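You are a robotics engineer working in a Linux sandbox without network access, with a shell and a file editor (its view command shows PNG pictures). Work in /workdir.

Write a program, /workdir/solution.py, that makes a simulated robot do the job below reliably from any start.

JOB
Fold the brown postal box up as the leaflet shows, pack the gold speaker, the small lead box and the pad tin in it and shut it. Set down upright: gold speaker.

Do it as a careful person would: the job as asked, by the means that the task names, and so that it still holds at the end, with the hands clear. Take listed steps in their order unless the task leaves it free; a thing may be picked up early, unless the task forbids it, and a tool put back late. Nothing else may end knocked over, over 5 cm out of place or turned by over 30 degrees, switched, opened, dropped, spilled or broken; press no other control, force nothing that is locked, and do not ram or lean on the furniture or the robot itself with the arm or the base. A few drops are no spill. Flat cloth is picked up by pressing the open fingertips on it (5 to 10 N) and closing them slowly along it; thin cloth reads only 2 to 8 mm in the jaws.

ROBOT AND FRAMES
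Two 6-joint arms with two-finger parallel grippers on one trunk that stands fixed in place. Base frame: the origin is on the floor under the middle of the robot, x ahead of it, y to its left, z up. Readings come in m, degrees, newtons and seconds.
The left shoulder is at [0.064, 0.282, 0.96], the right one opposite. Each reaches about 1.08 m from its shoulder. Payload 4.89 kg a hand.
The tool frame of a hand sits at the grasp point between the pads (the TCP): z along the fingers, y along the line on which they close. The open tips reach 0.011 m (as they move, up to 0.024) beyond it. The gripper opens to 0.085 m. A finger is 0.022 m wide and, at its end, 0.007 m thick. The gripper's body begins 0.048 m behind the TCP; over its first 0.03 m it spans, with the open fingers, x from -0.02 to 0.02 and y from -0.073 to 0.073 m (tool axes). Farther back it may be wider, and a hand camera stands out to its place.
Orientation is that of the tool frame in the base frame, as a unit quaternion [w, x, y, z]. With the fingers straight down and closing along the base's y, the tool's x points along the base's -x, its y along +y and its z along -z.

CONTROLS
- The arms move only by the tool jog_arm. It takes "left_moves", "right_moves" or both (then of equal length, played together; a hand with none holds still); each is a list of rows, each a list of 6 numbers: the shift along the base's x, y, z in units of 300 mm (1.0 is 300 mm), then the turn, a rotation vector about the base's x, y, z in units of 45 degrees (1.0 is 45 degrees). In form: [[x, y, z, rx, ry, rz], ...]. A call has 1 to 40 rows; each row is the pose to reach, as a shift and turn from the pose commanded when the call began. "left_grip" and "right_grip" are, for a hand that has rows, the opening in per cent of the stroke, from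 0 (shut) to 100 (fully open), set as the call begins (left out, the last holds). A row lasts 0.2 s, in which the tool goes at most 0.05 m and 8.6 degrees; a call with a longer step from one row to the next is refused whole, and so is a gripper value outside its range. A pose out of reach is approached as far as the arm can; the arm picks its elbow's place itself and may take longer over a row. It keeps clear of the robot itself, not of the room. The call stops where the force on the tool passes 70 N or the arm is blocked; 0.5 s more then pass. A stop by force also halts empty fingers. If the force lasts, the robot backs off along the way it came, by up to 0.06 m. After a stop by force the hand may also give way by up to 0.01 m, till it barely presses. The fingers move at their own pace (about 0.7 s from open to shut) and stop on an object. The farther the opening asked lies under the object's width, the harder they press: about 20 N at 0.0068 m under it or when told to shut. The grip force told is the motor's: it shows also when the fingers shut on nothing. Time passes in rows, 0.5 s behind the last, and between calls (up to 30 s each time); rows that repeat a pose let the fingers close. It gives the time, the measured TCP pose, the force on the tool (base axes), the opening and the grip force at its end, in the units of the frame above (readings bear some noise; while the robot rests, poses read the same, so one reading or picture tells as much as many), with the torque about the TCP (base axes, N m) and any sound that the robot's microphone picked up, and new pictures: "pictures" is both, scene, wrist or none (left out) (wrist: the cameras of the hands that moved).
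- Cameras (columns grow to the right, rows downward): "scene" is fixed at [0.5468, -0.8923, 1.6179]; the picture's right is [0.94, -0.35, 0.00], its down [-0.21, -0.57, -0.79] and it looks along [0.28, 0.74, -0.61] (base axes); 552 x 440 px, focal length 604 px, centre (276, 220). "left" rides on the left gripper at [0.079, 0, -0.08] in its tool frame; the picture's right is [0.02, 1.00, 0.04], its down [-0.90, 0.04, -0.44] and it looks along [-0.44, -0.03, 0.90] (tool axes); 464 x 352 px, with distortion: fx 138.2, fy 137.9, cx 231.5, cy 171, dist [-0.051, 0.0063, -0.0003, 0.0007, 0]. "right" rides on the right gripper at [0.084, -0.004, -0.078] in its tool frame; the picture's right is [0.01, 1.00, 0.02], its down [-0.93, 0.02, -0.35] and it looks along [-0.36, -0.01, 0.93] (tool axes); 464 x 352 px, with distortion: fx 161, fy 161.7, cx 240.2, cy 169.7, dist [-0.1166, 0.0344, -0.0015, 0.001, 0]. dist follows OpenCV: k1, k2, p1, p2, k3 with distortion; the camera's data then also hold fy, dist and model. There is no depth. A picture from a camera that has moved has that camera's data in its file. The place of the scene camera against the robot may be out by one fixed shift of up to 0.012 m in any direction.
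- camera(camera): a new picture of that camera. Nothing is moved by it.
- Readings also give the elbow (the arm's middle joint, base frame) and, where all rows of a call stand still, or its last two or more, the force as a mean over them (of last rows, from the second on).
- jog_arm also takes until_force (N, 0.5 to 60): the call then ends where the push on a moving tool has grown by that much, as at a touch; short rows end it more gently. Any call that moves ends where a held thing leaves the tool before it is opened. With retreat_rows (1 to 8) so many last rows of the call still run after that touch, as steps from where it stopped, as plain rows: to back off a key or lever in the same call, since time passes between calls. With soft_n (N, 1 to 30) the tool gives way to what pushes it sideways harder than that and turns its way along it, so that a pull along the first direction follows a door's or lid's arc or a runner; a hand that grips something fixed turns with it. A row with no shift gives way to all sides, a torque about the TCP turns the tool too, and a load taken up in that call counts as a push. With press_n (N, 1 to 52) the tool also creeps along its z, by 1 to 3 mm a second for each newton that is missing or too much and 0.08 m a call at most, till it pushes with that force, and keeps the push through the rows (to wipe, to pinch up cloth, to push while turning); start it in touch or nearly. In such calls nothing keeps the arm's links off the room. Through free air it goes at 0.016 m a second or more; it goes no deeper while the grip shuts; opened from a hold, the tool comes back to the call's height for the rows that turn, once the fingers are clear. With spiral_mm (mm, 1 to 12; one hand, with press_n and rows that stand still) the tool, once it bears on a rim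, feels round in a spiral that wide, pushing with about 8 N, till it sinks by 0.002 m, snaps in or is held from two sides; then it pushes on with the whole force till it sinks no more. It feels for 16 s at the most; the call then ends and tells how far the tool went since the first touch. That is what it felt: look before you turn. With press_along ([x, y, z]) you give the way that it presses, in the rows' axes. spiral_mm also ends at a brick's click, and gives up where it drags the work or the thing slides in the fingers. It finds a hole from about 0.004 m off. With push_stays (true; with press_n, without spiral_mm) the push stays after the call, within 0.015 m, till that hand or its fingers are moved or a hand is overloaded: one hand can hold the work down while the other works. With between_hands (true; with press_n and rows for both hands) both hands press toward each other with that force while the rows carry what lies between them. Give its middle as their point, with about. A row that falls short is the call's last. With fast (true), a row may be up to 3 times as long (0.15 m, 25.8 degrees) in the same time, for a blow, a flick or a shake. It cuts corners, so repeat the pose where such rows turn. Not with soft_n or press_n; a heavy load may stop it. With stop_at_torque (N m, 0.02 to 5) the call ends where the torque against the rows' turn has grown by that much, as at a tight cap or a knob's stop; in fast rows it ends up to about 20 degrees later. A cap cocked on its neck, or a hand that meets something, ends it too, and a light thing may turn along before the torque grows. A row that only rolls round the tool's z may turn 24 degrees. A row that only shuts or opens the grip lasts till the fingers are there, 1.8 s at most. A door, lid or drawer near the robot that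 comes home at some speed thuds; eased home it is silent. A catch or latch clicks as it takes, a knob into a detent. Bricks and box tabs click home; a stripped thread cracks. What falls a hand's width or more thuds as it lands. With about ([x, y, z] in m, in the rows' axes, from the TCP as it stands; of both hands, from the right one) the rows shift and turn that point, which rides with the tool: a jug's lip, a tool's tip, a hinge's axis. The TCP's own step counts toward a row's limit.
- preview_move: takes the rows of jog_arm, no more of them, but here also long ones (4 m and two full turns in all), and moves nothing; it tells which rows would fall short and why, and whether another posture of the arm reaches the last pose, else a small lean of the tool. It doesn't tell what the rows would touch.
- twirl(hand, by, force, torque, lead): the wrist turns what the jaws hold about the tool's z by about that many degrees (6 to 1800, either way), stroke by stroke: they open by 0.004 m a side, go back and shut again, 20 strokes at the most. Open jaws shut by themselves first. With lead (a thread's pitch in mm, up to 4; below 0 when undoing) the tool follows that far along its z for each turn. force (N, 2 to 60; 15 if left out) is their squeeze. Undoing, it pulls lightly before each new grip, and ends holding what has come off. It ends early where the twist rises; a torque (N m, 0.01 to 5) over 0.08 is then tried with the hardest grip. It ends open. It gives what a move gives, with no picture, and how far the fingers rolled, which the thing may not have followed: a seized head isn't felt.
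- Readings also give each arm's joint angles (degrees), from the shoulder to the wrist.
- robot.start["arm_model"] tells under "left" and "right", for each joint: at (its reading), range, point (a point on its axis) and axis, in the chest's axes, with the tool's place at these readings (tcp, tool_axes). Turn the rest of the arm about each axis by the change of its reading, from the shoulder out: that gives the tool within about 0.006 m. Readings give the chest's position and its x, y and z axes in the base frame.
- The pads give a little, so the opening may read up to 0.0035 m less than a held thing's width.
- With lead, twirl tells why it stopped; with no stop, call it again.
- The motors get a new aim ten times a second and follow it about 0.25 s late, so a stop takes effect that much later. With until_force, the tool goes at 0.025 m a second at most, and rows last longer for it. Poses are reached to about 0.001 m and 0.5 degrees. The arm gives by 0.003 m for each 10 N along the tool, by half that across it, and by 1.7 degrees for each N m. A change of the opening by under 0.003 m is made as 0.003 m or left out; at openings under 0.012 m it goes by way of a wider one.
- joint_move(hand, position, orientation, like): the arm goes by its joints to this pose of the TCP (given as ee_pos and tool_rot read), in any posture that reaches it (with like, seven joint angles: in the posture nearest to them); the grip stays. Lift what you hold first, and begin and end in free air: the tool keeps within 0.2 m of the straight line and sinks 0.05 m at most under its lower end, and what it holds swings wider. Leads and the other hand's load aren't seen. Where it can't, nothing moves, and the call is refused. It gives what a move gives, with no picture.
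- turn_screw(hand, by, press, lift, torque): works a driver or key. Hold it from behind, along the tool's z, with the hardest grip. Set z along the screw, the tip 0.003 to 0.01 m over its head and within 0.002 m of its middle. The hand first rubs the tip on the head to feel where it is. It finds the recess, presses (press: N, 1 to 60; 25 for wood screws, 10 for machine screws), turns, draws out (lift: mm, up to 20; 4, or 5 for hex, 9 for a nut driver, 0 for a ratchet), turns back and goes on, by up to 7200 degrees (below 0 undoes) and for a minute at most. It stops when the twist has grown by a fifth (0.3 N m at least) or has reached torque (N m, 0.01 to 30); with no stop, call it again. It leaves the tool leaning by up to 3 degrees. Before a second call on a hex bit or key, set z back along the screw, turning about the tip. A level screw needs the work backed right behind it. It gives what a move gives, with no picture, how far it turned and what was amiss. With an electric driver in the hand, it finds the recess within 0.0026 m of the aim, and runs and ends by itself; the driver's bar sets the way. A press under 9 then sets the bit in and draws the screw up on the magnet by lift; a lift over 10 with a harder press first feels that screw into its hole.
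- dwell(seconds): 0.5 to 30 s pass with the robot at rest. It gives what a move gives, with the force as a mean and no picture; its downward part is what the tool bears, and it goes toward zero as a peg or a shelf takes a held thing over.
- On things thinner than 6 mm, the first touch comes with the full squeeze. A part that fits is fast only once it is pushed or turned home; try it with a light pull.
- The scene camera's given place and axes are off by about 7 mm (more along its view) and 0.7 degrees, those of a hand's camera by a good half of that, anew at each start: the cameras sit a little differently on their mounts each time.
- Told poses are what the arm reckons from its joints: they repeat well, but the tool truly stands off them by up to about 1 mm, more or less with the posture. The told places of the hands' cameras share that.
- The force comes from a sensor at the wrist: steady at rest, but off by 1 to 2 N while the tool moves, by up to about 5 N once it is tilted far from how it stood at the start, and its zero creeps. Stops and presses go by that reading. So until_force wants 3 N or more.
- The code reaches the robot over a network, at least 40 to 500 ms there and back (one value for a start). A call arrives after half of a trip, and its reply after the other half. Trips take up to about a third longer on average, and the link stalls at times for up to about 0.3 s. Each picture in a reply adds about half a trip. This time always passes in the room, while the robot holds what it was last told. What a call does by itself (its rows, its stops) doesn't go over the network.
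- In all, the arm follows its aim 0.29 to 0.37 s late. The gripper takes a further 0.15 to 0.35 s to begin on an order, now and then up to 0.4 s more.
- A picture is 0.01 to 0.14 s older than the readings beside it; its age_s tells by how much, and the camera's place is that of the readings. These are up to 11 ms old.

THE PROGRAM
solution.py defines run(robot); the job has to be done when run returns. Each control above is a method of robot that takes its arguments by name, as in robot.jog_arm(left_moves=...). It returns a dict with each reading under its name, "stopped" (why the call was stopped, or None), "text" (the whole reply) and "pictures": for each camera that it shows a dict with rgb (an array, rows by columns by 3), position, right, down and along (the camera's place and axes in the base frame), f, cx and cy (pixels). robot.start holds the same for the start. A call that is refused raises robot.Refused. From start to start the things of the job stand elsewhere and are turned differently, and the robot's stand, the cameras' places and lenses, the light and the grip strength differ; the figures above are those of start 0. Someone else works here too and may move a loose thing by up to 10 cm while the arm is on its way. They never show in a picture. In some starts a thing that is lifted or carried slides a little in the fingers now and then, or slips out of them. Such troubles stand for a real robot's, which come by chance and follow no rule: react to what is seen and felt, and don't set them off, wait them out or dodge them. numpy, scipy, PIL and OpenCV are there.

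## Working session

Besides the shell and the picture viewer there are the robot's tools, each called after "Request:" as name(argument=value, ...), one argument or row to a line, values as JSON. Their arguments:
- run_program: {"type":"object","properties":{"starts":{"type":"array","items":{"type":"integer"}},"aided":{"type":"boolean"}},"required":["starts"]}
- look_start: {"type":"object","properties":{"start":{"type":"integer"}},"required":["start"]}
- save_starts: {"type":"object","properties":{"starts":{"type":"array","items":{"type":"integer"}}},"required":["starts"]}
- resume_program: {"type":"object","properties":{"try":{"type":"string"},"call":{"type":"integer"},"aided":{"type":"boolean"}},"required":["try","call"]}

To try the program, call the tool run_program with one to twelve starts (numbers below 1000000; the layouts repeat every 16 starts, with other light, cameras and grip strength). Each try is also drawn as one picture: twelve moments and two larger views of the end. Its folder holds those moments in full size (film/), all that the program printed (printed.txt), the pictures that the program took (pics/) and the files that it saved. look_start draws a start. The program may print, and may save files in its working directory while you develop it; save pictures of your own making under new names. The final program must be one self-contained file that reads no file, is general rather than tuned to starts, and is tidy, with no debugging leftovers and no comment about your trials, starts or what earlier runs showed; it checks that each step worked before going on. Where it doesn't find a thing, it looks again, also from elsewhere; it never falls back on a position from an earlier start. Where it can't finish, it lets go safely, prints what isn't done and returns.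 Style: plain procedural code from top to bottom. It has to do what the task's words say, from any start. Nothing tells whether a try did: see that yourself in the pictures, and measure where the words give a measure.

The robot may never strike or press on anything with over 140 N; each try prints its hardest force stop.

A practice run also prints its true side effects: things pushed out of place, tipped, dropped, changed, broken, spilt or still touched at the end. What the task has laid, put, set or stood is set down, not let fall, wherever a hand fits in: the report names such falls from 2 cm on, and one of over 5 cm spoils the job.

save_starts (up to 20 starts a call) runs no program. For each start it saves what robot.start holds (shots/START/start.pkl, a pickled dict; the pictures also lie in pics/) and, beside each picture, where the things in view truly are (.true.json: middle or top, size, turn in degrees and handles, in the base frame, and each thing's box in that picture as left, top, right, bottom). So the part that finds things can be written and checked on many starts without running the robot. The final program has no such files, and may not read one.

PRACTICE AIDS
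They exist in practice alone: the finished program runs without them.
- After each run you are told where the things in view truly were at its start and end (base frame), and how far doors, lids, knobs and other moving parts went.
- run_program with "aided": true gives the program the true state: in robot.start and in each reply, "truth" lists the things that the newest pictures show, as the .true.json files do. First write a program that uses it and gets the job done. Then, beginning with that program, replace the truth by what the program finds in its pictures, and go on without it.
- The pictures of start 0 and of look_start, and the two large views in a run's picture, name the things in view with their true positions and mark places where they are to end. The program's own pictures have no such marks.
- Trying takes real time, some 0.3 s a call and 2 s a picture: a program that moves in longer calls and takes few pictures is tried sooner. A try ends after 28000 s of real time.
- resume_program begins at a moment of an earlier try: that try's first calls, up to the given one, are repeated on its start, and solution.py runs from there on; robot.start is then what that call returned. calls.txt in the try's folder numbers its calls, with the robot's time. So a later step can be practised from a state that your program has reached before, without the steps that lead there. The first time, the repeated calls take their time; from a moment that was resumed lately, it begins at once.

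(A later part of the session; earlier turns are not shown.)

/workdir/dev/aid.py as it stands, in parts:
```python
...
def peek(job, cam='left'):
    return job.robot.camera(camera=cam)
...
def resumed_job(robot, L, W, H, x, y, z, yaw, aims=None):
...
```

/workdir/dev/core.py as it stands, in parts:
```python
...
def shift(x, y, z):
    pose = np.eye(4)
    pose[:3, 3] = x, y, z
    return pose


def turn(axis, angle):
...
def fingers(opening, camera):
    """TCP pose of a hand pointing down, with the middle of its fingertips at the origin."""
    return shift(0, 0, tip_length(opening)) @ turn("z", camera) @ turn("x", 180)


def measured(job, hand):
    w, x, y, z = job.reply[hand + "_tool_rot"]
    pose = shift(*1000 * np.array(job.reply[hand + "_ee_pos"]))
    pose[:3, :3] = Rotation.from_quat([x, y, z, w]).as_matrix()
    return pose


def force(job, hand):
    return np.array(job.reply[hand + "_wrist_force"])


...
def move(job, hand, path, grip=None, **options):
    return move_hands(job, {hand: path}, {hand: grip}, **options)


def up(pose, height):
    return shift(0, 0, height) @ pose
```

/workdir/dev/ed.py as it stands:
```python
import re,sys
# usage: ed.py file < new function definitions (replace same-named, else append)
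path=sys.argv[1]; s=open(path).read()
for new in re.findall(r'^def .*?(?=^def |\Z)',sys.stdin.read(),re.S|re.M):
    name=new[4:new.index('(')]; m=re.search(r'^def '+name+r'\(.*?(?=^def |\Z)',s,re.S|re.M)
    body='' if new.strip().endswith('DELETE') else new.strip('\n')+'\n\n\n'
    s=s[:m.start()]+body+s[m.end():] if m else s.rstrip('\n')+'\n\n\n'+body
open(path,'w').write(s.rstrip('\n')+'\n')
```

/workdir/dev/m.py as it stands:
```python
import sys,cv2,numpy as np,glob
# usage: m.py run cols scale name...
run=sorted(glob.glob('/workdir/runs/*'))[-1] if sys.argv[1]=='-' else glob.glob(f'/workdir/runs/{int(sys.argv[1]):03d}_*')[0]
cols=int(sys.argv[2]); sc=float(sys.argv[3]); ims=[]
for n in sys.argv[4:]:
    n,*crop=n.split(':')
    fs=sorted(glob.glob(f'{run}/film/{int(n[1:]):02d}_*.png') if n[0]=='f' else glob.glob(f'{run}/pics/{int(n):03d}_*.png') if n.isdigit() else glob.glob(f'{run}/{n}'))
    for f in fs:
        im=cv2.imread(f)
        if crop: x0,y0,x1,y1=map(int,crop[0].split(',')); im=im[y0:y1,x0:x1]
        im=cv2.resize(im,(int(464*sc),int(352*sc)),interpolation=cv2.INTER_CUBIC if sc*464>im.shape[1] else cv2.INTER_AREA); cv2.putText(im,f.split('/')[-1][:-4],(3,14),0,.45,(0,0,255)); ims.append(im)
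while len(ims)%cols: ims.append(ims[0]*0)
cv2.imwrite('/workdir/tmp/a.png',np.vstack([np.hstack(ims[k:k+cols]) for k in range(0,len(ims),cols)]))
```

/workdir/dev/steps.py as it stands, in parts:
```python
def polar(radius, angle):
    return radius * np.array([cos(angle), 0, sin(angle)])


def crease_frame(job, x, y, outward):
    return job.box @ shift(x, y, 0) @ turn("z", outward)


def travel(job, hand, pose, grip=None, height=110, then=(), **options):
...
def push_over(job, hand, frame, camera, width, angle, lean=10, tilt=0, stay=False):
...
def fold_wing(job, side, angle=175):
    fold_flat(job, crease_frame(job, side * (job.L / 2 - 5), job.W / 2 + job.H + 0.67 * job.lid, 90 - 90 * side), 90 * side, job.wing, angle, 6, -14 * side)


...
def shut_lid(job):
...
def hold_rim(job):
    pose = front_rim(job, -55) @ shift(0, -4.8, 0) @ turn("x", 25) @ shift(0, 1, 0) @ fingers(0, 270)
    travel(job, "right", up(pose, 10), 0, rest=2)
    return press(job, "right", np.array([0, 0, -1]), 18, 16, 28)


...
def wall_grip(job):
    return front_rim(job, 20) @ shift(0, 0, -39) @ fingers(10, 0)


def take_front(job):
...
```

```bash
cd /workdir
python3 dev/ed.py dev/steps.py <<'E'
def lift_edge(job, hand, frame, camera, width, angle, preload=7, shrink=0):
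    def pose(point):
        return frame @ shift(*point) @ turn("y", 5) @ shift(-42.5, 0, 0) @ fingers(85, camera)
    radius = width - 3
    if preload:
        travel(job, hand, pose([width + 10, 0, 6]), 85, rest=2)
        if press(job, hand, np.array([0, 0, -1]), 4, 8.5, 10.5):
            frame = up(frame, measured(job, hand)[2, 3] - pose([0, 0, 0])[2, 3])
        move(job, hand, [pose([width + 9, 0, 0])], speed=30, rest=1)
        press(job, hand, -frame[:3, 0], preload, 11, 24)
        radius = width + (job.aim[hand] - pose([width, 0, 0]))[:3, 3] @ frame[:3, 0]
    else:
        move(job, hand, [pose([width + 12, 0, 20]), pose([width + 8, 0, 1]), pose([radius, 0, 1])], speed=60)
    move(job, hand, [pose(polar(radius - shrink * min(1, a / 25), a)) for a in np.linspace(4, angle, 11)], speed=60, rest=2)
    move(job, hand, [pose(polar(width + 14, a)) for a in np.linspace(angle, 35, 3)], speed=100)

def press(job, hand, direction, push, first, limit):
    start, free = job.aim[hand], force(job, hand)
    depth = first
    while depth <= limit:
        move(job, hand, [shift(*depth * direction) @ start], speed=40, rest=2)
        missing = push - (free - force(job, hand)) @ direction
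        if missing < 0.2 * push:
            return True
        depth += max(1.5, missing / 2.2)
    return False

def release_lid(job): DELETE

def fold_flap(job, angle=178):
    push_over(job, "left", crease_frame(job, -45, job.W / 2 + job.H + job.lid, 90), 90, job.flap, angle, 30)
E
cat > dev/e3.py <<'E'
def run(robot):
    job=resumed_job(robot,209,139,61,535,124.7,734,0.7); job.aim['right']=up(job.aim['right'],-5)
    fold_wing(job,-1,180); peek(job); fold_wing(job,1,180); peek(job); fold_flap(job); peek(job)
    travel(job,'left',job.box@shift(0,380,200)@fingers(85,180),85)
    take_front(job); peek(job,'right')
    move(job,'right',[wall_grip(job)],30,rest=3); hold_rim(job); peek(job); shut_lid(job)
E
cat dev/core.py dev/steps.py dev/aid.py dev/e3.py > solution.py; grep -n "300.5\|300.[6-9]" runs/029_start13/calls.txt
```

```text
146:146 300.5 s jog_arm
147:147 300.7 s camera
```

```bash
cd /workdir && wc -l dev/*.py && cat dev/core.py
```

```text
   57 dev/aid.py
   43 dev/arm.py
  109 dev/core.py
   24 dev/e1.py
   10 dev/e2.py
    6 dev/e3.py
    8 dev/ed.py
   67 dev/lib0.py
   13 dev/m.py
  173 dev/sim.py
  241 dev/steps.py
   47 dev/t.py
   21 dev/vis.py
  819 total
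import re
from types import SimpleNamespace

import cv2
import numpy as np
from scipy.spatial.transform import Rotation

HANDS = ("left", "right")
CARD = 3.0


def sin(angle):
    return np.sin(np.radians(angle))


def cos(angle):
    return np.cos(np.radians(angle))


def shift(x, y, z):
    pose = np.eye(4)
    pose[:3, 3] = x, y, z
    return pose


def turn(axis, angle):
    pose = np.eye(4)
    i, j = {"x": (1, 2), "y": (2, 0), "z": (0, 1)}[axis]
    pose[i, i] = pose[j, j] = cos(angle)
    pose[j, i] = sin(angle)
    pose[i, j] = -sin(angle)
    return pose


def turn_between(a, b):
    return Rotation.from_matrix(b[:3, :3] @ a[:3, :3].T).as_rotvec(degrees=True)


def blend(a, b, part):
    pose = a + (b - a) * part
    pose[:3, :3] = Rotation.from_rotvec(turn_between(a, b) * part, degrees=True).as_matrix() @ a[:3, :3]
    return pose


def tip_length(opening):
    """How far the fingertips stand beyond the TCP at this opening."""
    return np.sqrt(57.5 ** 2 - (opening / 2 - 5.6) ** 2) - 33.2


def fingers(opening, camera):
    """TCP pose of a hand pointing down, with the middle of its fingertips at the origin."""
    return shift(0, 0, tip_length(opening)) @ turn("z", camera) @ turn("x", 180)


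def measured(job, hand):
    w, x, y, z = job.reply[hand + "_tool_rot"]
    pose = shift(*1000 * np.array(job.reply[hand + "_ee_pos"]))
    pose[:3, :3] = Rotation.from_quat([x, y, z, w]).as_matrix()
    return pose


def force(job, hand):
    return np.array(job.reply[hand + "_wrist_force"])


def opening(job, hand):
    return 1000 * job.reply[hand + "_opening"]


def move_hands(job, paths, grips=None, speed=200, rest=0, carrying=False, **options):
    rows = {hand: [job.aim[hand]] for hand in paths}
    for goals in zip(*paths.values()):
        starts = [rows[hand][-1] for hand in paths]
        count = max(max(np.linalg.norm((b - a)[:3, 3]) / (0.2 * speed), np.linalg.norm(turn_between(a, b)) / 8.4)
                    for a, b in zip(starts, goals))
        count = int(count) + 1
        for hand, a, b in zip(paths, starts, goals):
            rows[hand] += [blend(a, b, (k + 1) / count) for k in range(count)]
    rows = {hand: poses[1:] + poses[-1:] * rest for hand, poses in rows.items()}
    for first in range(0, max(map(len, rows.values())), 40):
        call = dict(options)
        for hand, poses in rows.items():
            part, start = poses[first:first + 40], job.aim[hand]
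            call[hand + "_moves"] = [np.r_[(p - start)[:3, 3] / 300, turn_between(start, p) / 45].tolist() for p in part]
            if first == 0 and grips and grips.get(hand) is not None:
                call[hand + "_grip"] = min(100.0, grips[hand] / 0.85)
            job.aim[hand] = part[-1]
        job.reply = job.robot.jog_arm(**call)
        job.sounds += "".join(re.findall("heard:.*", job.reply["text"]))
        if job.reply["stopped"] or "out of reach" in job.reply["text"]:
            reason, wanted = job.reply["text"], job.aim
            job.aim = {hand: measured(job, hand) for hand in HANDS}
            for hand in set(HANDS) - set(paths):
                if np.linalg.norm((wanted[hand] - job.aim[hand])[:3, 3]) > 2:
                    move(job, hand, [wanted[hand]], speed=40)
            if carrying or "held thing left" not in reason:
                return False
            row = re.search(r"row (\d+)", reason)
            done = first + (int(row[1]) - 1 if row else len(part) - 1)
            return move_hands(job, {hand: poses[done:] for hand, poses in rows.items()}, grips, speed, **options)
    return True


def move(job, hand, path, grip=None, **options):
    return move_hands(job, {hand: path}, {hand: grip}, **options)


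def up(pose, height):
    return shift(0, 0, height) @ pose
```

```bash
cd /workdir && cat dev/steps.py && cat dev/aid.py && cat dev/e3.py
```

```text
def polar(radius, angle):
    return radius * np.array([cos(angle), 0, sin(angle)])


def crease_frame(job, x, y, outward):
    return job.box @ shift(x, y, 0) @ turn("z", outward)


def travel(job, hand, pose, grip=None, height=110, then=(), **options):
    level = job.box[2, 3] + height + 24
    start, goal = (up(p, max(0, level - p[2, 3])) for p in (job.aim[hand], pose))
    if job.aim[hand][2, 3] < level:
        move(job, hand, [start])
    limit = -15 if hand == "left" else 35
    roll = (heading(goal) - limit) % 360 - (heading(start) - limit) % 360
    middle = blend(start @ turn("z", -roll / 2), goal @ turn("z", roll / 2), 0.5)
    move(job, hand, [middle, goal, pose, *then], grip, **options)


def hold_down(job, hand, x, y, lean=32, raised=0):
    side = 1 if hand == "right" else -1
    pose = job.box @ shift(x, y, CARD) @ turn("x", side * lean) @ shift(0, side * 5, 0) @ fingers(0, 180)
    radius = y - job.W / 2
    arc = [shift(*job.box[:3, 1] * radius * (cos(a) - 1)) @ up(pose, 6 + radius * sin(a)) for a in np.linspace(raised, 0, 1 + raised // 6)]
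    travel(job, hand, arc[0], 0, height=180 if raised else 110)
    move(job, hand, arc, speed=50, rest=1)
    free = force(job, hand)
    if not press(job, hand, np.array([0, 0, -1]), 30, 17, 32):
        return False
    return move(job, hand, [shift(*(force(job, hand) - free)[:2] / 2.2, 0) @ job.aim[hand]])


def lift_edge(job, hand, frame, camera, width, angle, preload=7, shrink=0):
    def pose(point):
        return frame @ shift(*point) @ turn("y", 5) @ shift(-42.5, 0, 0) @ fingers(85, camera)
    radius = width - 3
    if preload:
        travel(job, hand, pose([width + 10, 0, 6]), 85, rest=2)
        if press(job, hand, np.array([0, 0, -1]), 4, 8.5, 10.5):
            frame = up(frame, measured(job, hand)[2, 3] - pose([0, 0, 0])[2, 3])
        move(job, hand, [pose([width + 9, 0, 0])], speed=30, rest=1)
        press(job, hand, -frame[:3, 0], preload, 11, 24)
        radius = width + (job.aim[hand] - pose([width, 0, 0]))[:3, 3] @ frame[:3, 0]
    else:
        move(job, hand, [pose([width + 12, 0, 20]), pose([width + 8, 0, 1]), pose([radius, 0, 1])], speed=60)
    move(job, hand, [pose(polar(radius - shrink * min(1, a / 25), a)) for a in np.linspace(4, angle, 11)], speed=60, rest=2)
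    move(job, hand, [pose(polar(width + 14, a)) for a in np.linspace(angle, 35, 3)], speed=100)


def push_over(job, hand, frame, camera, width, angle, lean=10, tilt=0, stay=False):
    def pose(a):
        point = polar(width, a) + polar(CARD / 2, a - 90) - polar(14, max(a, 90 - lean)) + [0, 0, CARD / 2]
        point[2] = max(point[2], 2) + 11 * abs(sin(tilt))
        return frame @ shift(*point) @ turn("y", lean) @ turn("x", tilt) @ shift(6.5, 0, 0) @ fingers(0, camera)
    start = frame @ shift(6, 0, 0) @ np.linalg.inv(frame) @ pose(12)
    travel(job, hand, up(start, 45), 0, height=60 if stay else 0, rest=4)
    move(job, hand, [start] + [pose(a) for a in np.linspace(15, angle, 16)], speed=100, rest=4)
    if not stay:
        move(job, hand, [pose(a) for a in np.linspace(angle, 60, 7)[1:]])


def fold_side(job, side, angle=165):
    fold_flat(job, crease_frame(job, side * job.L / 2, job.W / 2 - 30, 90 - 90 * side), 90 * side, job.H, angle)


def fold_ear(job, hand, side, end):
    hinge = job.box @ shift(side * job.L / 2, end * (job.W / 2 - 3.5), 0) @ turn("y", side * 6) @ shift(0, 0, job.H - 23)

    def pose(angle, gap, lead=11):
        return (hinge @ turn("z", end * (90 + side * angle)) @ shift(job.H - 17, 0, 0)
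                @ fingers(gap, 90 - 90 * side + end * side * lead * abs(cos(angle))))
    travel(job, hand, pose(-20, 56, 0), 56)
    move(job, hand, [pose(-15, 8)], 8, speed=20, rest=2)
    move(job, hand, [pose(a, 8) for a in np.linspace(-15, 157, 26)], rest=2)
    move(job, hand, [pose(a, 8, 0) for a in np.linspace(150, 82, 10)], 18)


def front_point(job, wall, bend, reach):
    return polar(job.H, wall) + polar(6.6, wall + bend / 2) + polar(reach, wall + bend) + polar(CARD / 2, wall + bend - 90) + [0, 0, CARD / 2]


def roll_front(job, x=20):
    H = job.H
    frame = crease_frame(job, x, -job.W / 2, -90)
    lift_edge(job, "right", frame @ shift(H + 3, 0, 0), 90, H + 3, 47, shrink=1)
    lift_edge(job, "right", frame, 90, 2 * H + 6, 70, preload=0, shrink=5)

    def pose(wall, bend, lean, reach, gap):
        point = front_point(job, wall, bend, H) - polar(H - reach, max(wall + bend, 90 - lean))
        back = np.interp(wall + bend + lean, [150, 190], [6.5, 0])
        return frame @ shift(*point) @ turn("y", lean) @ shift(gap / 2 + back, 0, 0) @ fingers(gap, 90)
    start = shift(*8 * frame[:3, 0]) @ pose(12, 0, 3, 40, 58)
    move(job, "right", [up(start, 90)], 58, rest=2)
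    keys = np.array([(14, 0, 3), (55, 0, 25), (84, 15, 30), (91, 40, 35), (88, 68, 38), (76, 90, 40)])
    keys = np.vstack([np.linspace(a, b, 5)[:-1] for a, b in zip(keys, keys[1:])] + [keys[-1:]])
    move(job, "right", [start] + [pose(*k, 42, 58) for k in keys], speed=70)
    for wall, bend, lean, reach in (81, 100, 32, 37), (85, 114, 22, 33), (88, 132, 10, 32), (90, 150, 2, 34), (90, 167, 0, 39):
        if np.linalg.norm(force(job, "right")) > 50:
            return False
        gap = (CARD / 2 + 42 * cos(wall) - front_point(job, wall, bend, reach)[0]) / cos(lean)
        move(job, "right", [pose(wall, bend, lean, reach, gap)], gap, speed=50)
    move(job, "right", [pose(90, 180, 0, 42, 10)], 0, speed=30, rest=5)
    return opening(job, "right") < 12


def press(job, hand, direction, push, first, limit):
    start, free = job.aim[hand], force(job, hand)
    depth = first
    while depth <= limit:
        move(job, hand, [shift(*depth * direction) @ start], speed=40, rest=2)
        missing = push - (free - force(job, hand)) @ direction
        if missing < 0.2 * push:
            return True
        depth += max(1.5, missing / 2.2)
    return False


def heading(pose):
    return np.degrees(np.arctan2(pose[1, 0], pose[0, 0]))


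def front_rim(job, x):
    return job.box @ shift(x, -job.W / 2 + 3.3, job.H + CARD)


def seat_tabs(job):
    pose = front_rim(job, 22 - job.L / 2) @ shift(0, 1, 0) @ turn("z", -35) @ turn("y", -32) @ shift(5, 0, 0) @ fingers(0, 90)
    travel(job, "left", up(pose, 10), 0)
    move(job, "right", [front_rim(job, 20) @ shift(0, 0, -39) @ fingers(10, 0)], 9.5, rest=5)
    job.sounds = ""
    press(job, "left", np.array([0, 0, -1]), 55, 22, 42)
    move(job, "left", [up(pose, 30)], speed=60)
    return "click" in job.sounds


def slide_box(job, goal):
    grip = front_rim(job, 20) @ shift(0, 0, -39) @ fingers(10, 0)
    move(job, "right", [grip], 0, rest=4)
    move(job, "right", [goal @ np.linalg.inv(job.box) @ grip], speed=100)
    job.box = goal
    move(job, "right", [up(job.aim["right"], -4)])


def raise_back(job):
    frame = crease_frame(job, -55, job.W / 2, 90)
    span = job.H + job.lid
    lift_edge(job, "left", frame @ shift(span, 0, 0), 90, job.flap, 60, shrink=1)

    def pose(radius, angle, lean=45, gap=3):
        return frame @ shift(*polar(radius, angle)) @ shift(0, 0, CARD / 2) @ turn("y", lean) @ shift(0, 0, job.flap - 22) @ fingers(gap, 90)
    move(job, "left", [up(pose(span + 45, 0, gap=40), 50)], 40)
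    move(job, "left", [pose(span + 45, 0, gap=40), pose(span, 0, gap=40)], speed=70)
    move(job, "left", [pose(span, 0)], 0, rest=6)
    press(job, "left", frame[:3, 0], 5, 4, 14)
    radius = span + (job.aim["left"] - pose(span, 0))[:3, 3] @ frame[:3, 0]
    move(job, "left", [pose(radius, a, np.interp(a, [35, 97], [45, 10])) for a in np.linspace(0, 97, 20)], speed=100, rest=2)
    peek(job, "right")
    move(job, "left", [pose(radius, a, np.interp(a, [35, 97], [0, 10])) for a in np.linspace(97, 40, 12)] + [pose(span, 36, 0), pose(span, 36, 25)], speed=100)
    move(job, "left", [job.aim["left"]], 85, rest=4)
    move(job, "left", [job.aim["left"] @ shift(0, 0, -50), shift(*150 * frame[:3, 0]) @ up(job.aim["left"], 40)])


def fold_flat(job, frame, camera, width, angle, lean=10, tilt=0):
    lift_edge(job, "left", frame, camera, width, 55)
    push_over(job, "left", frame, camera, width, angle, lean, tilt)


def fold_wing(job, side, angle=175):
    fold_flat(job, crease_frame(job, side * (job.L / 2 - 5), job.W / 2 + job.H + 0.67 * job.lid, 90 - 90 * side), 90 * side, job.wing, angle, 6, -14 * side)


def fold_flap(job, angle=178):
    push_over(job, "left", crease_frame(job, -45, job.W / 2 + job.H + job.lid, 90), 90, job.flap, angle, 30)


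def lid_pose(job, back, lid):
    frame = crease_frame(job, 15, job.W / 2, 90)
    point = polar(job.H, back) + polar(job.lid - 25, back + lid) + polar(CARD / 2, back + lid - 90) + [0, 0, CARD / 2]
    lean = np.interp(back + lid, [40, 100, 150], [68, 55, 40])
    return frame @ shift(*point) @ turn("y", lean) @ shift(np.interp(back + lid + lean, [170, 190], [11, -11]), 0, 0) @ fingers(0, 180)


def shut_lid(job):
    frame = crease_frame(job, 35, job.W / 2, 90) @ shift(0, 0, CARD / 2)

    def edge(angle):
        return polar(job.H, min(angle, 90)) + polar(job.lid, angle) + polar(CARD / 2, angle - 90)

    def pushing(angle):
        lean = np.interp(angle, [95, 138], [50, 0])
        point = edge(angle) - polar(np.interp(angle, [60, 100, 138], [22, 56, 48]), max(angle, 90 - lean))
        return frame @ shift(*point) @ turn("y", lean) @ shift(-42.5, 0, 0) @ fingers(85, 90)

    def tucking(angle, gap=38):
        lean = np.interp(angle, [160, 180], [0, 12])
        return frame @ shift(*edge(angle)) @ turn("y", lean) @ shift(gap / 2 - 1, 0, gap * np.tan(np.radians(angle + lean)).clip(max=0)) @ fingers(gap, 90)
    start = pushing(22)
    travel(job, "left", shift(*70 * job.box[:3, 1]) @ start, 85, height=200, then=[start])
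    move(job, "left", [pushing(a) for a in np.linspace(25, 138, 17)], speed=100)
    peek(job)
    move(job, "left", [tucking(138)], 38, speed=30, rest=2)
    peek(job)
    move(job, "left", [tucking(a) for a in np.linspace(142, 162, 6)], speed=40)
    peek(job)
    move(job, "right", [up(job.aim["right"], 10), job.aim["right"] @ shift(40, 0, -60)])
    move(job, "left", [tucking(a) for a in np.linspace(165, 177, 5)], speed=40)
    peek(job)
    press(job, "left", np.array([0, 0, -1]), 10, 4, 8)
    peek(job)
    move(job, "left", [up(job.aim["left"], 100)], speed=50)
    peek(job)


def hold_rim(job):
    pose = front_rim(job, -55) @ shift(0, -4.8, 0) @ turn("x", 25) @ shift(0, 1, 0) @ fingers(0, 270)
    travel(job, "right", up(pose, 10), 0, rest=2)
    return press(job, "right", np.array([0, 0, -1]), 18, 16, 28)


def hold_lid(job):
    move(job, "right", [wall_grip(job)], 40, rest=4)
    return hold_down(job, "right", 0, job.W / 2 + job.H + 25, 25, raised=60)


def wall_grip(job):
    return front_rim(job, 20) @ shift(0, 0, -39) @ fingers(10, 0)


def take_front(job):
    path = []
    for tipped in np.linspace(58, 0, 13):
        back, _, height = polar(job.W - 8, 180 - tipped) + polar(job.H + CARD, 90 - tipped)
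        path.append(job.box @ shift(20, job.W / 2 + back, height) @ turn("x", min(tipped, 12)) @ shift(0, -42.5, -18) @ fingers(85, 0))
    travel(job, "right", path[0], 85, height=180)
    move(job, "right", path, speed=70)
    for gap in 55, 30, 10:
        move(job, "right", [front_rim(job, 20) @ shift(0, 5 - gap / 2, -30) @ fingers(gap, 0)], gap, speed=30, rest=1)
    move(job, "right", [wall_grip(job)], speed=30)
    move(job, "right", [wall_grip(job)], 0, rest=4)


# ---- dev harness ----
import sys as _sys
_H = [61, 63, 59.5, 58.5, 64.5, 63.5, 59.5, 62.5, 60, 58.5, 59, 58, 59.5, 61, 59, 63.5]
_SHORT = {'front wall': 'f', 'wall top': 't', 'inner wall': 'i', 'back wall': 'b', 'lid': 'l', 'left side': 'ns', 'right side': 'rs', 'left front ear': 'nfe', 'left back ear': 'nbe',
          'right front ear': 'rfe', 'right back ear': 'rbe', 'left lid wing': 'nw', 'right lid wing': 'rw'}
def log(*a):
    with open('log.txt', 'a') as f: f.write(' '.join(str(x) for x in a) + '\n')
class Spy:
    def __init__(s, robot):
        s.r = robot; s.start = robot.start; s.Refused = robot.Refused; s.n = 0; s.T = {}; s.note(robot.start); s.job = None
    def note(s, r):
        t = r.get('truth') or []
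        d = {x['name'].replace('brown postal box', '').strip() or 'box': x for x in t}
        s.T.update(d); return d
    def __getattr__(s, name):
        def call(**k):
            f = _sys._getframe(1); names = []
            while f and f.f_code.co_name != 'run': names.append(f.f_code.co_name); f = f.f_back
            names = [n for n in names if n not in ('move', 'move_hands')]
            try: r = getattr(s.r, name)(**k)
            except s.Refused as e:
                log('REFUSED', name, names[:2], e); raise
            s.n += 1; out = [s.n, (names or ['run'])[0], r.get('time_s')]
            if name != 'camera' and 'left_ee_pos' in r:
                for h in HANDS:
                    F = np.round(r[h + '_wrist_force']).astype(int).tolist()
                    if h + '_moves' in k or np.abs(F).max() > 2:
                        e = 1000 * np.array(r[h + '_ee_pos']) - s.job.aim[h][:3, 3] if s.job else np.zeros(3)
                        out += [h[0].upper() if h + '_moves' in k else h[0], str(F).replace(' ', '') if np.abs(F).max() > 1 else '', 'e' + str(np.round(e).astype(int).tolist()).replace(' ', '') if np.abs(e).max() > 1.5 and h + '_moves' in k else '', f"o{r[h + '_opening'] * 1000:.1f}" if h + '_grip' in k else '']
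                out += [l[:160] for l in r['text'].split('\n') if l.strip() and not l.startswith(('left_', 'right_', 'chest', 'time_s', 'left joints', 'right joints'))]
            if r.get('pictures'):
                d = s.note(r); b = d.get('box')
                if b: out += ['box', b['centre'], b['yaw'], b['tilt']]
                out += [f"{_SHORT.get(n, n)}{v['now']:.0f}" for n, v in d.items() if abs(v.get('now', 0)) > 1.5]
            log(*[o for o in out if o != '']); return r
        return call
def peek(job, cam='left'):
    return job.robot.camera(camera=cam)
def aided_job(robot, layout):
    s = Spy(robot); job = SimpleNamespace(robot=s, reply=robot.start, aim={}); s.job = job
    for h in HANDS: job.aim[h] = measured(job, h)
    b = s.T['box']; job.L, job.W, job.H = b['size'][0] * 1000, b['size'][1] * 1000, _H[layout]
    job.box = shift(b['centre'][0] * 1000, b['centre'][1] * 1000, (b['centre'][2] * 1000 - 1.5 + sum(b['foot_top_z']) * 1000 - 3) / 3) @ turn('z', b['yaw'])
    log(job.box[:3, 3], b)
    job.sounds=''; job.lid=job.W-9.8; job.flap=.86*job.H; job.wing=.83*job.H
    return job
def resumed_job(robot, L, W, H, x, y, z, yaw, aims=None):
    s = Spy(robot); job = SimpleNamespace(robot=s, reply=robot.start, aim={}, L=L, W=W, H=H)
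    if 'left_ee_pos' not in job.reply: job.reply = robot.dwell(seconds=.5); s.n += 1
    s.job = job
    for h in HANDS:
        job.aim[h] = measured(job, h); job.aim[h][2, 3] -= force(job, h)[2] / 2.7 * (force(job, h)[2] > 8)
    job.box = shift(x, y, z) @ turn('z', yaw)
    job.sounds=''; job.lid=job.W-9.8; job.flap=.86*job.H; job.wing=.83*job.H
    return job
def run(robot):
    job=resumed_job(robot,209,139,61,535,124.7,734,0.7); job.aim['right']=up(job.aim['right'],-5)
    fold_wing(job,-1,180); peek(job); fold_wing(job,1,180); peek(job); fold_flap(job); peek(job)
    travel(job,'left',job.box@shift(0,380,200)@fingers(85,180),85)
    take_front(job); peek(job,'right')
    move(job,'right',[wall_grip(job)],30,rest=3); hold_rim(job); peek(job); shut_lid(job)
```

Request:
resume_program(
  try="029_start13",
  call=146,
  aided=true,
)

```text
start 13: the program ran to its end; ended at 424 s after 60 calls; force stops 0; side effects: post box lid is still touched; picture: runs/030_start13/film.png
truly, at the start (base frame, m): brown postal box middle [0.471, 0.124, 0.735], turned 1.0 degrees; gold speaker middle [0.519, -0.324, 0.762], turned 175.0 degrees; brown postal box inside top [0.471, 0.126, 0.737], turned 1.0 degrees; small lead box middle [0.567, -0.264, 0.752], turned 167.0 degrees; pad tin middle [0.578, -0.16, 0.749], turned 141.0 degrees; spray bottle middle [0.705, -0.524, 0.869], turned -171.0 degrees; order tray middle [0.559, -0.258, 0.739], turned 168.0 degrees; brown postal box right side middle [0.607, 0.126, 0.735], turned to -0.0 degrees (shut 90.0, open 0.0); brown postal box right front ear middle [0.608, 0.028, 0.735], turned to -0.0 degrees (shut 90.0, open 0.0); brown postal box front wall middle [0.473, 0.024, 0.735], turned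 to -0.0 degrees (shut 90.0, open 0.0); brown postal box right back ear middle [0.605, 0.222, 0.735], turned to 0.0 degrees (shut 90.0, open 0.0); brown postal box back wall middle [0.47, 0.225, 0.735], turned to -0.0 degrees (shut 90.0, open 0.0); brown postal box wall top middle [0.473, -0.01, 0.735], turned to 0.0 degrees (shut 90.0, open 0.0); brown postal box inner wall middle [0.474, -0.043, 0.735], turned to 0.0 degrees (shut 90.0, open 0.0); brown postal box left side middle [0.336, 0.122, 0.735], turned to -0.0 degrees (shut 90.0, open 0.0); brown postal box right lid wing middle [0.591, 0.325, 0.735], turned to 0.0 degrees (shut 90.0, open 0.0)
truly, at the end (base frame, m): brown postal box middle [0.536, 0.106, 0.735], turned -3.0 degrees; gold speaker middle [0.519, -0.324, 0.762], turned 175.0 degrees; small lead box middle [0.567, -0.264, 0.752], turned 167.0 degrees; pad tin middle [0.578, -0.16, 0.749], turned 141.0 degrees; brown postal box lid flap middle [0.535, 0.087, 0.875], turned to 93.9 degrees (shut 90.0, open 0.0); brown postal box wall top middle [0.532, 0.039, 0.797], turned to 79.5 degrees (shut 90.0, open 0.0); brown postal box lid middle [0.539, 0.147, 0.844], turned to 53.2 degrees (shut 90.0, open 0.0); brown postal box front wall middle [0.532, 0.036, 0.766], turned to 89.6 degrees (shut 90.0, open 0.0); brown postal box inner wall middle [0.532, 0.043, 0.767], turned to 99.7 degrees (shut 90.0, open 0.0); brown postal box right lid wing middle [0.636, 0.122, 0.832], turned to 92.8 degrees (shut 90.0, open 0.0); brown postal box left lid wing middle [0.438, 0.134, 0.832], turned to 92.6 degrees (shut 90.0, open 0.0); brown postal box left side middle [0.431, 0.112, 0.766], turned to 89.5 degrees (shut 90.0, open 0.0); brown postal box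 right side middle [0.641, 0.099, 0.766], turned to 89.5 degrees (shut 90.0, open 0.0); brown postal box right back ear middle [0.616, 0.168, 0.766], turned to 88.8 degrees (shut 90.0, open 0.0); brown postal box back wall middle [0.541, 0.182, 0.765], turned to 77.1 degrees (shut 90.0, open 0.0); brown postal box left back ear middle [0.465, 0.177, 0.766], turned to 88.8 degrees (shut 90.0, open 0.0)
truly, parts that move: brown postal box right side turns from 90 (shut) to 0 (open) degrees: -0 at the start, -0 to 89.5 on the way, 89.5 at the end; brown postal box right front ear turns from 90 (shut) to 0 (open) degrees: -0 at the start, -0 to 90 on the way, 89.6 at the end; brown postal box front wall turns from 90 (shut) to 0 (open) degrees: -0 at the start, -0 to 90.4 on the way, 89.6 at the end; brown postal box right back ear turns from 90 (shut) to 0 (open) degrees: 0 at the start, 0 to 93.5 on the way, 88.8 at the end; brown postal box back wall turns from 90 (shut) to 0 (open) degrees: -0 at the start, -0 to 90.6 on the way, 77.1 at the end; brown postal box wall top turns from 90 (shut) to 0 (open) degrees: 0 at the start, 0 to 84.1 on the way, 79.5 at the end; brown postal box inner wall turns from 90 (shut) to 0 (open) degrees: 0 at the start, 0 to 99.7 on the way, 99.7 at the end; brown postal box left side turns from 90 (shut) to 0 (open) degrees: -0 at the start, -0 to 89.5 on the way, 89.5 at the end
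```

```bash
cd /workdir && bash dev/l.sh; cat dev/l.sh
```

```text
2 press 306.4 L [-2,0,6]
3 lift_edge 307.6 L [-2,0,5]
4 press 309.2 L [-12,0,4] e[-3,0,0]
5 lift_edge 312.6 L [-12,0,9] e[-3,0,2]
6 lift_edge 315.0 L
8 push_over 322.6 L [-2,-2,14] e[2,0,4]
9 push_over 324.7 L > [536,135,772]0 32 b32 nw93 nbe84 rbe84 flap16 ns89 rs89 i98 t81
13 press 331.3 L [1,-1,6] e[2,0,2]
14 lift_edge 332.5 L [1,-1,3]
15 press 334.1 L [14,1,0] e[5,2,2]
16 lift_edge 337.6 L [7,3,5] e[5,2,3]
17 lift_edge 339.0 L
19 push_over 346.7 L [-2,-2,13] e[1,0,4]
20 push_over 348.7 L > [533,135,772] 1.0 32 rw93
23 push_over 358.7 L [-4,4,21] e[1,2,6]
24 push_over 360.8 L > [534,135,772] 1.0 32 flap93
30 take_front 375.4 R e[-2,-2,0]
31 take_front 377.1 R e[-3,-2,0] o55.3
32 take_front 378.7 R [0,-2,0] e[-2,-2,-1] o30.5
33 take_front 380.2 R e[-3,-2,-1] o10.5
34 take_front 381.4 R e[-3,-2,0]
35 take_front 383.6 R e[-3,-2,0] o9.5 > [534,124,736]0 1 i100 f90 rfe90 nfe90
37 run 386.0 R e[-3,-2,0] o30.0
40 press 393.2 R [-3,-4,7] e[-3,-2,4]
41 press 394.7 R [-5,-3,16] e[-3,-1,8] > [534,124,735]0 0
45 shut_lid 404.9 L [1,2,1] > [535,124,736]0 1 l46 rbe90 b90
47 shut_lid 407.5 L [2,-2,2] o38.5 > [536,123,735] -1.0 0 flap131 l54 b85
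49 shut_lid 409.6 L [1,-1,4] e[1,14,18] stopped in row 3 (left hand): the held thing left the tool; the commanded pose is now the measured one
50 shut_lid 411.5 R [-12,-5,20] e[-1,0,8]
51 shut_lid 413.8 L [4,12,12] e[2,4,4] > [537,122,735] -1.0 0 flap120 l64 rbe94 b91
53 shut_lid 415.5 R [-1,-2,-2]
54 shut_lid 417.5 L [0,-1,2] stopped in row 5 (left hand): the held thing left the tool; the commanded pose is now the measured one
55 shut_lid 418.6 L > [535,125,735]0 0 l90 flap93 rbe90
57 press 420.4 L > l93
59 shut_lid 423.8 L > [536,106,735] -3.0 0 l53 b77
195l 208l 212l 224r 231l 235l 238l 242l 246l 248l 250l d=$(ls -d /workdir/runs/*|tail -1); [ -n "$R" ] && d=$(ls -d /workdir/runs/$R*)
python3 - $d/log.txt "$@" <<'P'
import sys,re
last={}; lb=None; out=''
for l in open(sys.argv[1]):
    l=l.rstrip()
    if ' travel ' in l and 'stopped' not in l and 'short' not in l and len(l)<70: continue
    if ' None ' in l:
        m=re.search(r'box (\[.*?\] \S+ \S+)',l); s=''
        if m and m[1]!=lb: lb=m[1]; s+=' '+lb.replace(' 0.','').replace('[0.','[')
        for k,v in re.findall(r' ([a-z]+)(-?\d+)(?= |$)',l):
            if abs(int(v)-last.get(k,0))>1: last[k]=int(v); s+=f' {k}{v}'
        out+=' >'+s
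    else: out+='\n'+(l if 'h' in sys.argv[2:] else re.sub(r' [lr] \[[-0-9,]*\]','',l))
print(out)
P
ls $d/pics/*.png | xargs -n1 basename | sed 's/.png//;s/_right/r/;s/_left/l/;s/_scene/s/' | tr '\n' ' '
```

View /workdir/runs/030_start13/film.png

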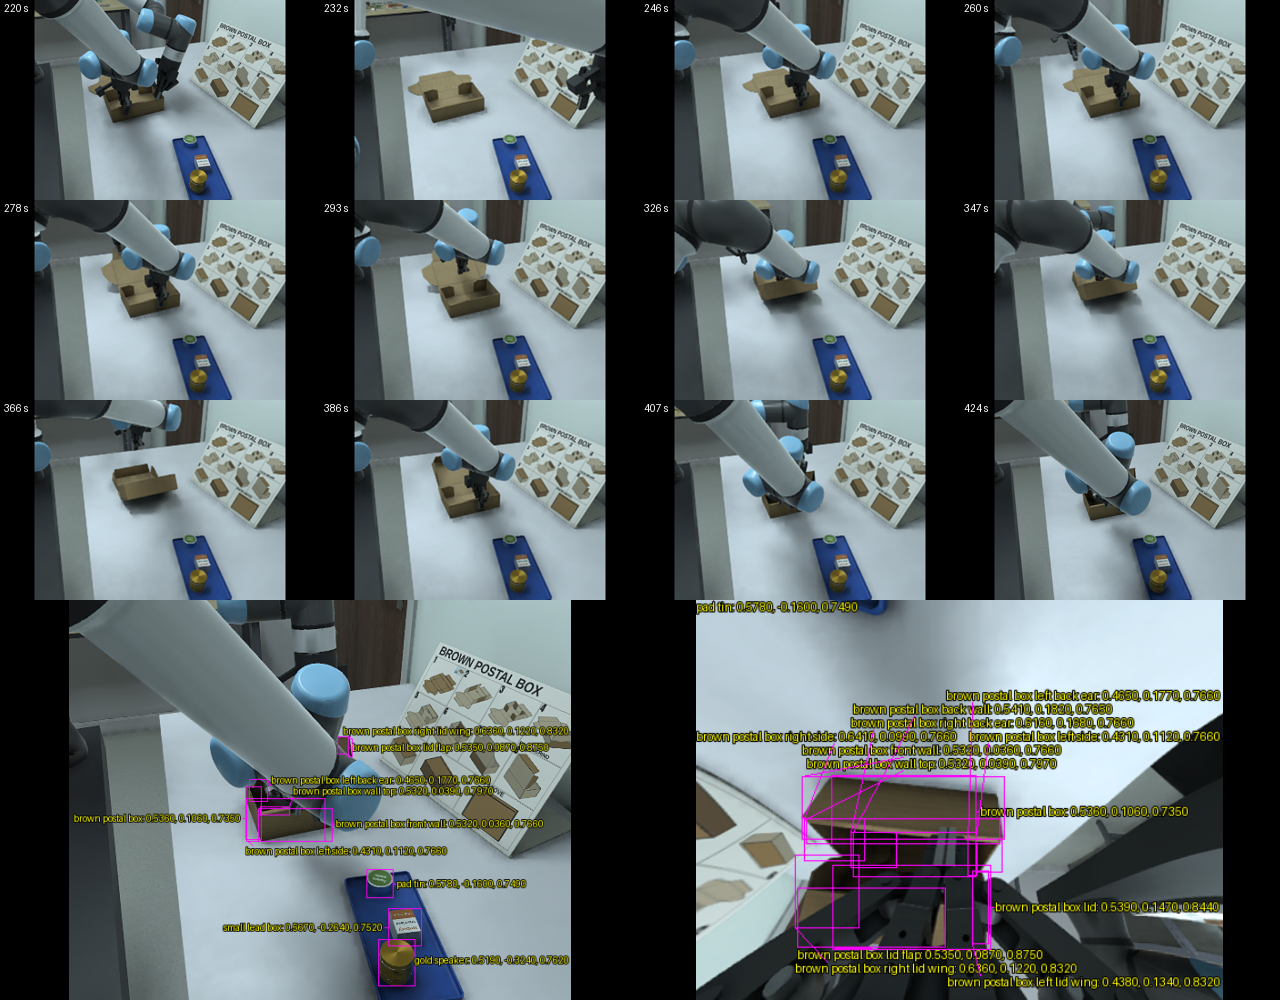

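```bash
cd /workdir && python3 dev/m.py 030 3 1.0 235 238 242 246 248 250 && tail -22 runs/030_start13/log.txt | cut -c1-260
```

```text
39 travel 391.3 R [-1,-2,-2] e[-3,-2,0] o0.0
40 press 393.2 R [-3,-4,7] e[-3,-2,4]
41 press 394.7 R [-5,-3,16] e[-3,-1,8]
42 peek None box [0.534, 0.124, 0.735] 0.0 0 nfe90 t80 f90 i100 ns89 rfe90 nbe84 lid flap93 rs89 b32 rbe84
43 travel 396.1 L r [-5,-3,16]
44 travel 399.3 L o85.3 r [-5,-3,16]
45 shut_lid 404.9 L [1,2,1] r [-5,-5,16]
46 peek None box [0.535, 0.124, 0.736] 0.0 1 lid flap94 t80 l46 f90 i100 nw93 ns89 rfe90 rs89 rbe90 b90
47 shut_lid 407.5 L [2,-2,2] o38.5 r [-5,-5,16]
48 peek None box [0.536, 0.123, 0.735] -1.0 0 lid flap131 l54 t80 f90 i100 nw93 ns89 rs89 rfe90 rbe89 b85
49 shut_lid 409.6 L [1,-1,4] e[1,14,18] r [-2,-3,0] stopped in row 3 (left hand): the held thing left the tool; the commanded pose is now the measured one
50 shut_lid 411.5 l [4,2,2] R [-12,-5,20] e[-1,0,8]
51 shut_lid 413.8 L [4,12,12] e[2,4,4] r [-8,-8,21]
52 peek None box [0.537, 0.122, 0.735] -1.0 0 lid flap120 l64 t80 f90 i100 nw93 rfe90 ns89 rs89 rbe94 b91
53 shut_lid 415.5 l [2,3,14] R [-1,-2,-2]
54 shut_lid 417.5 L [0,-1,2] stopped in row 5 (left hand): the held thing left the tool; the commanded pose is now the measured one
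55 shut_lid 418.6 L
56 peek None box [0.535, 0.125, 0.735] 0.0 0 t80 l90 lid flap93 i100 f90 rfe90 rs89 rbe90 b90 nw93 ns89
57 press 420.4 L
58 peek None box [0.535, 0.125, 0.735] 0.0 0 t80 l93 i100 lid flap93 f90 rfe90 rs90 rbe90 b90 nw93 ns90
59 shut_lid 423.8 L
60 peek None box [0.536, 0.106, 0.735] -3.0 0 lid flap94 t80 l53 f90 i100 rfe90 nw93 ns90 rs90 rbe89 b77
```

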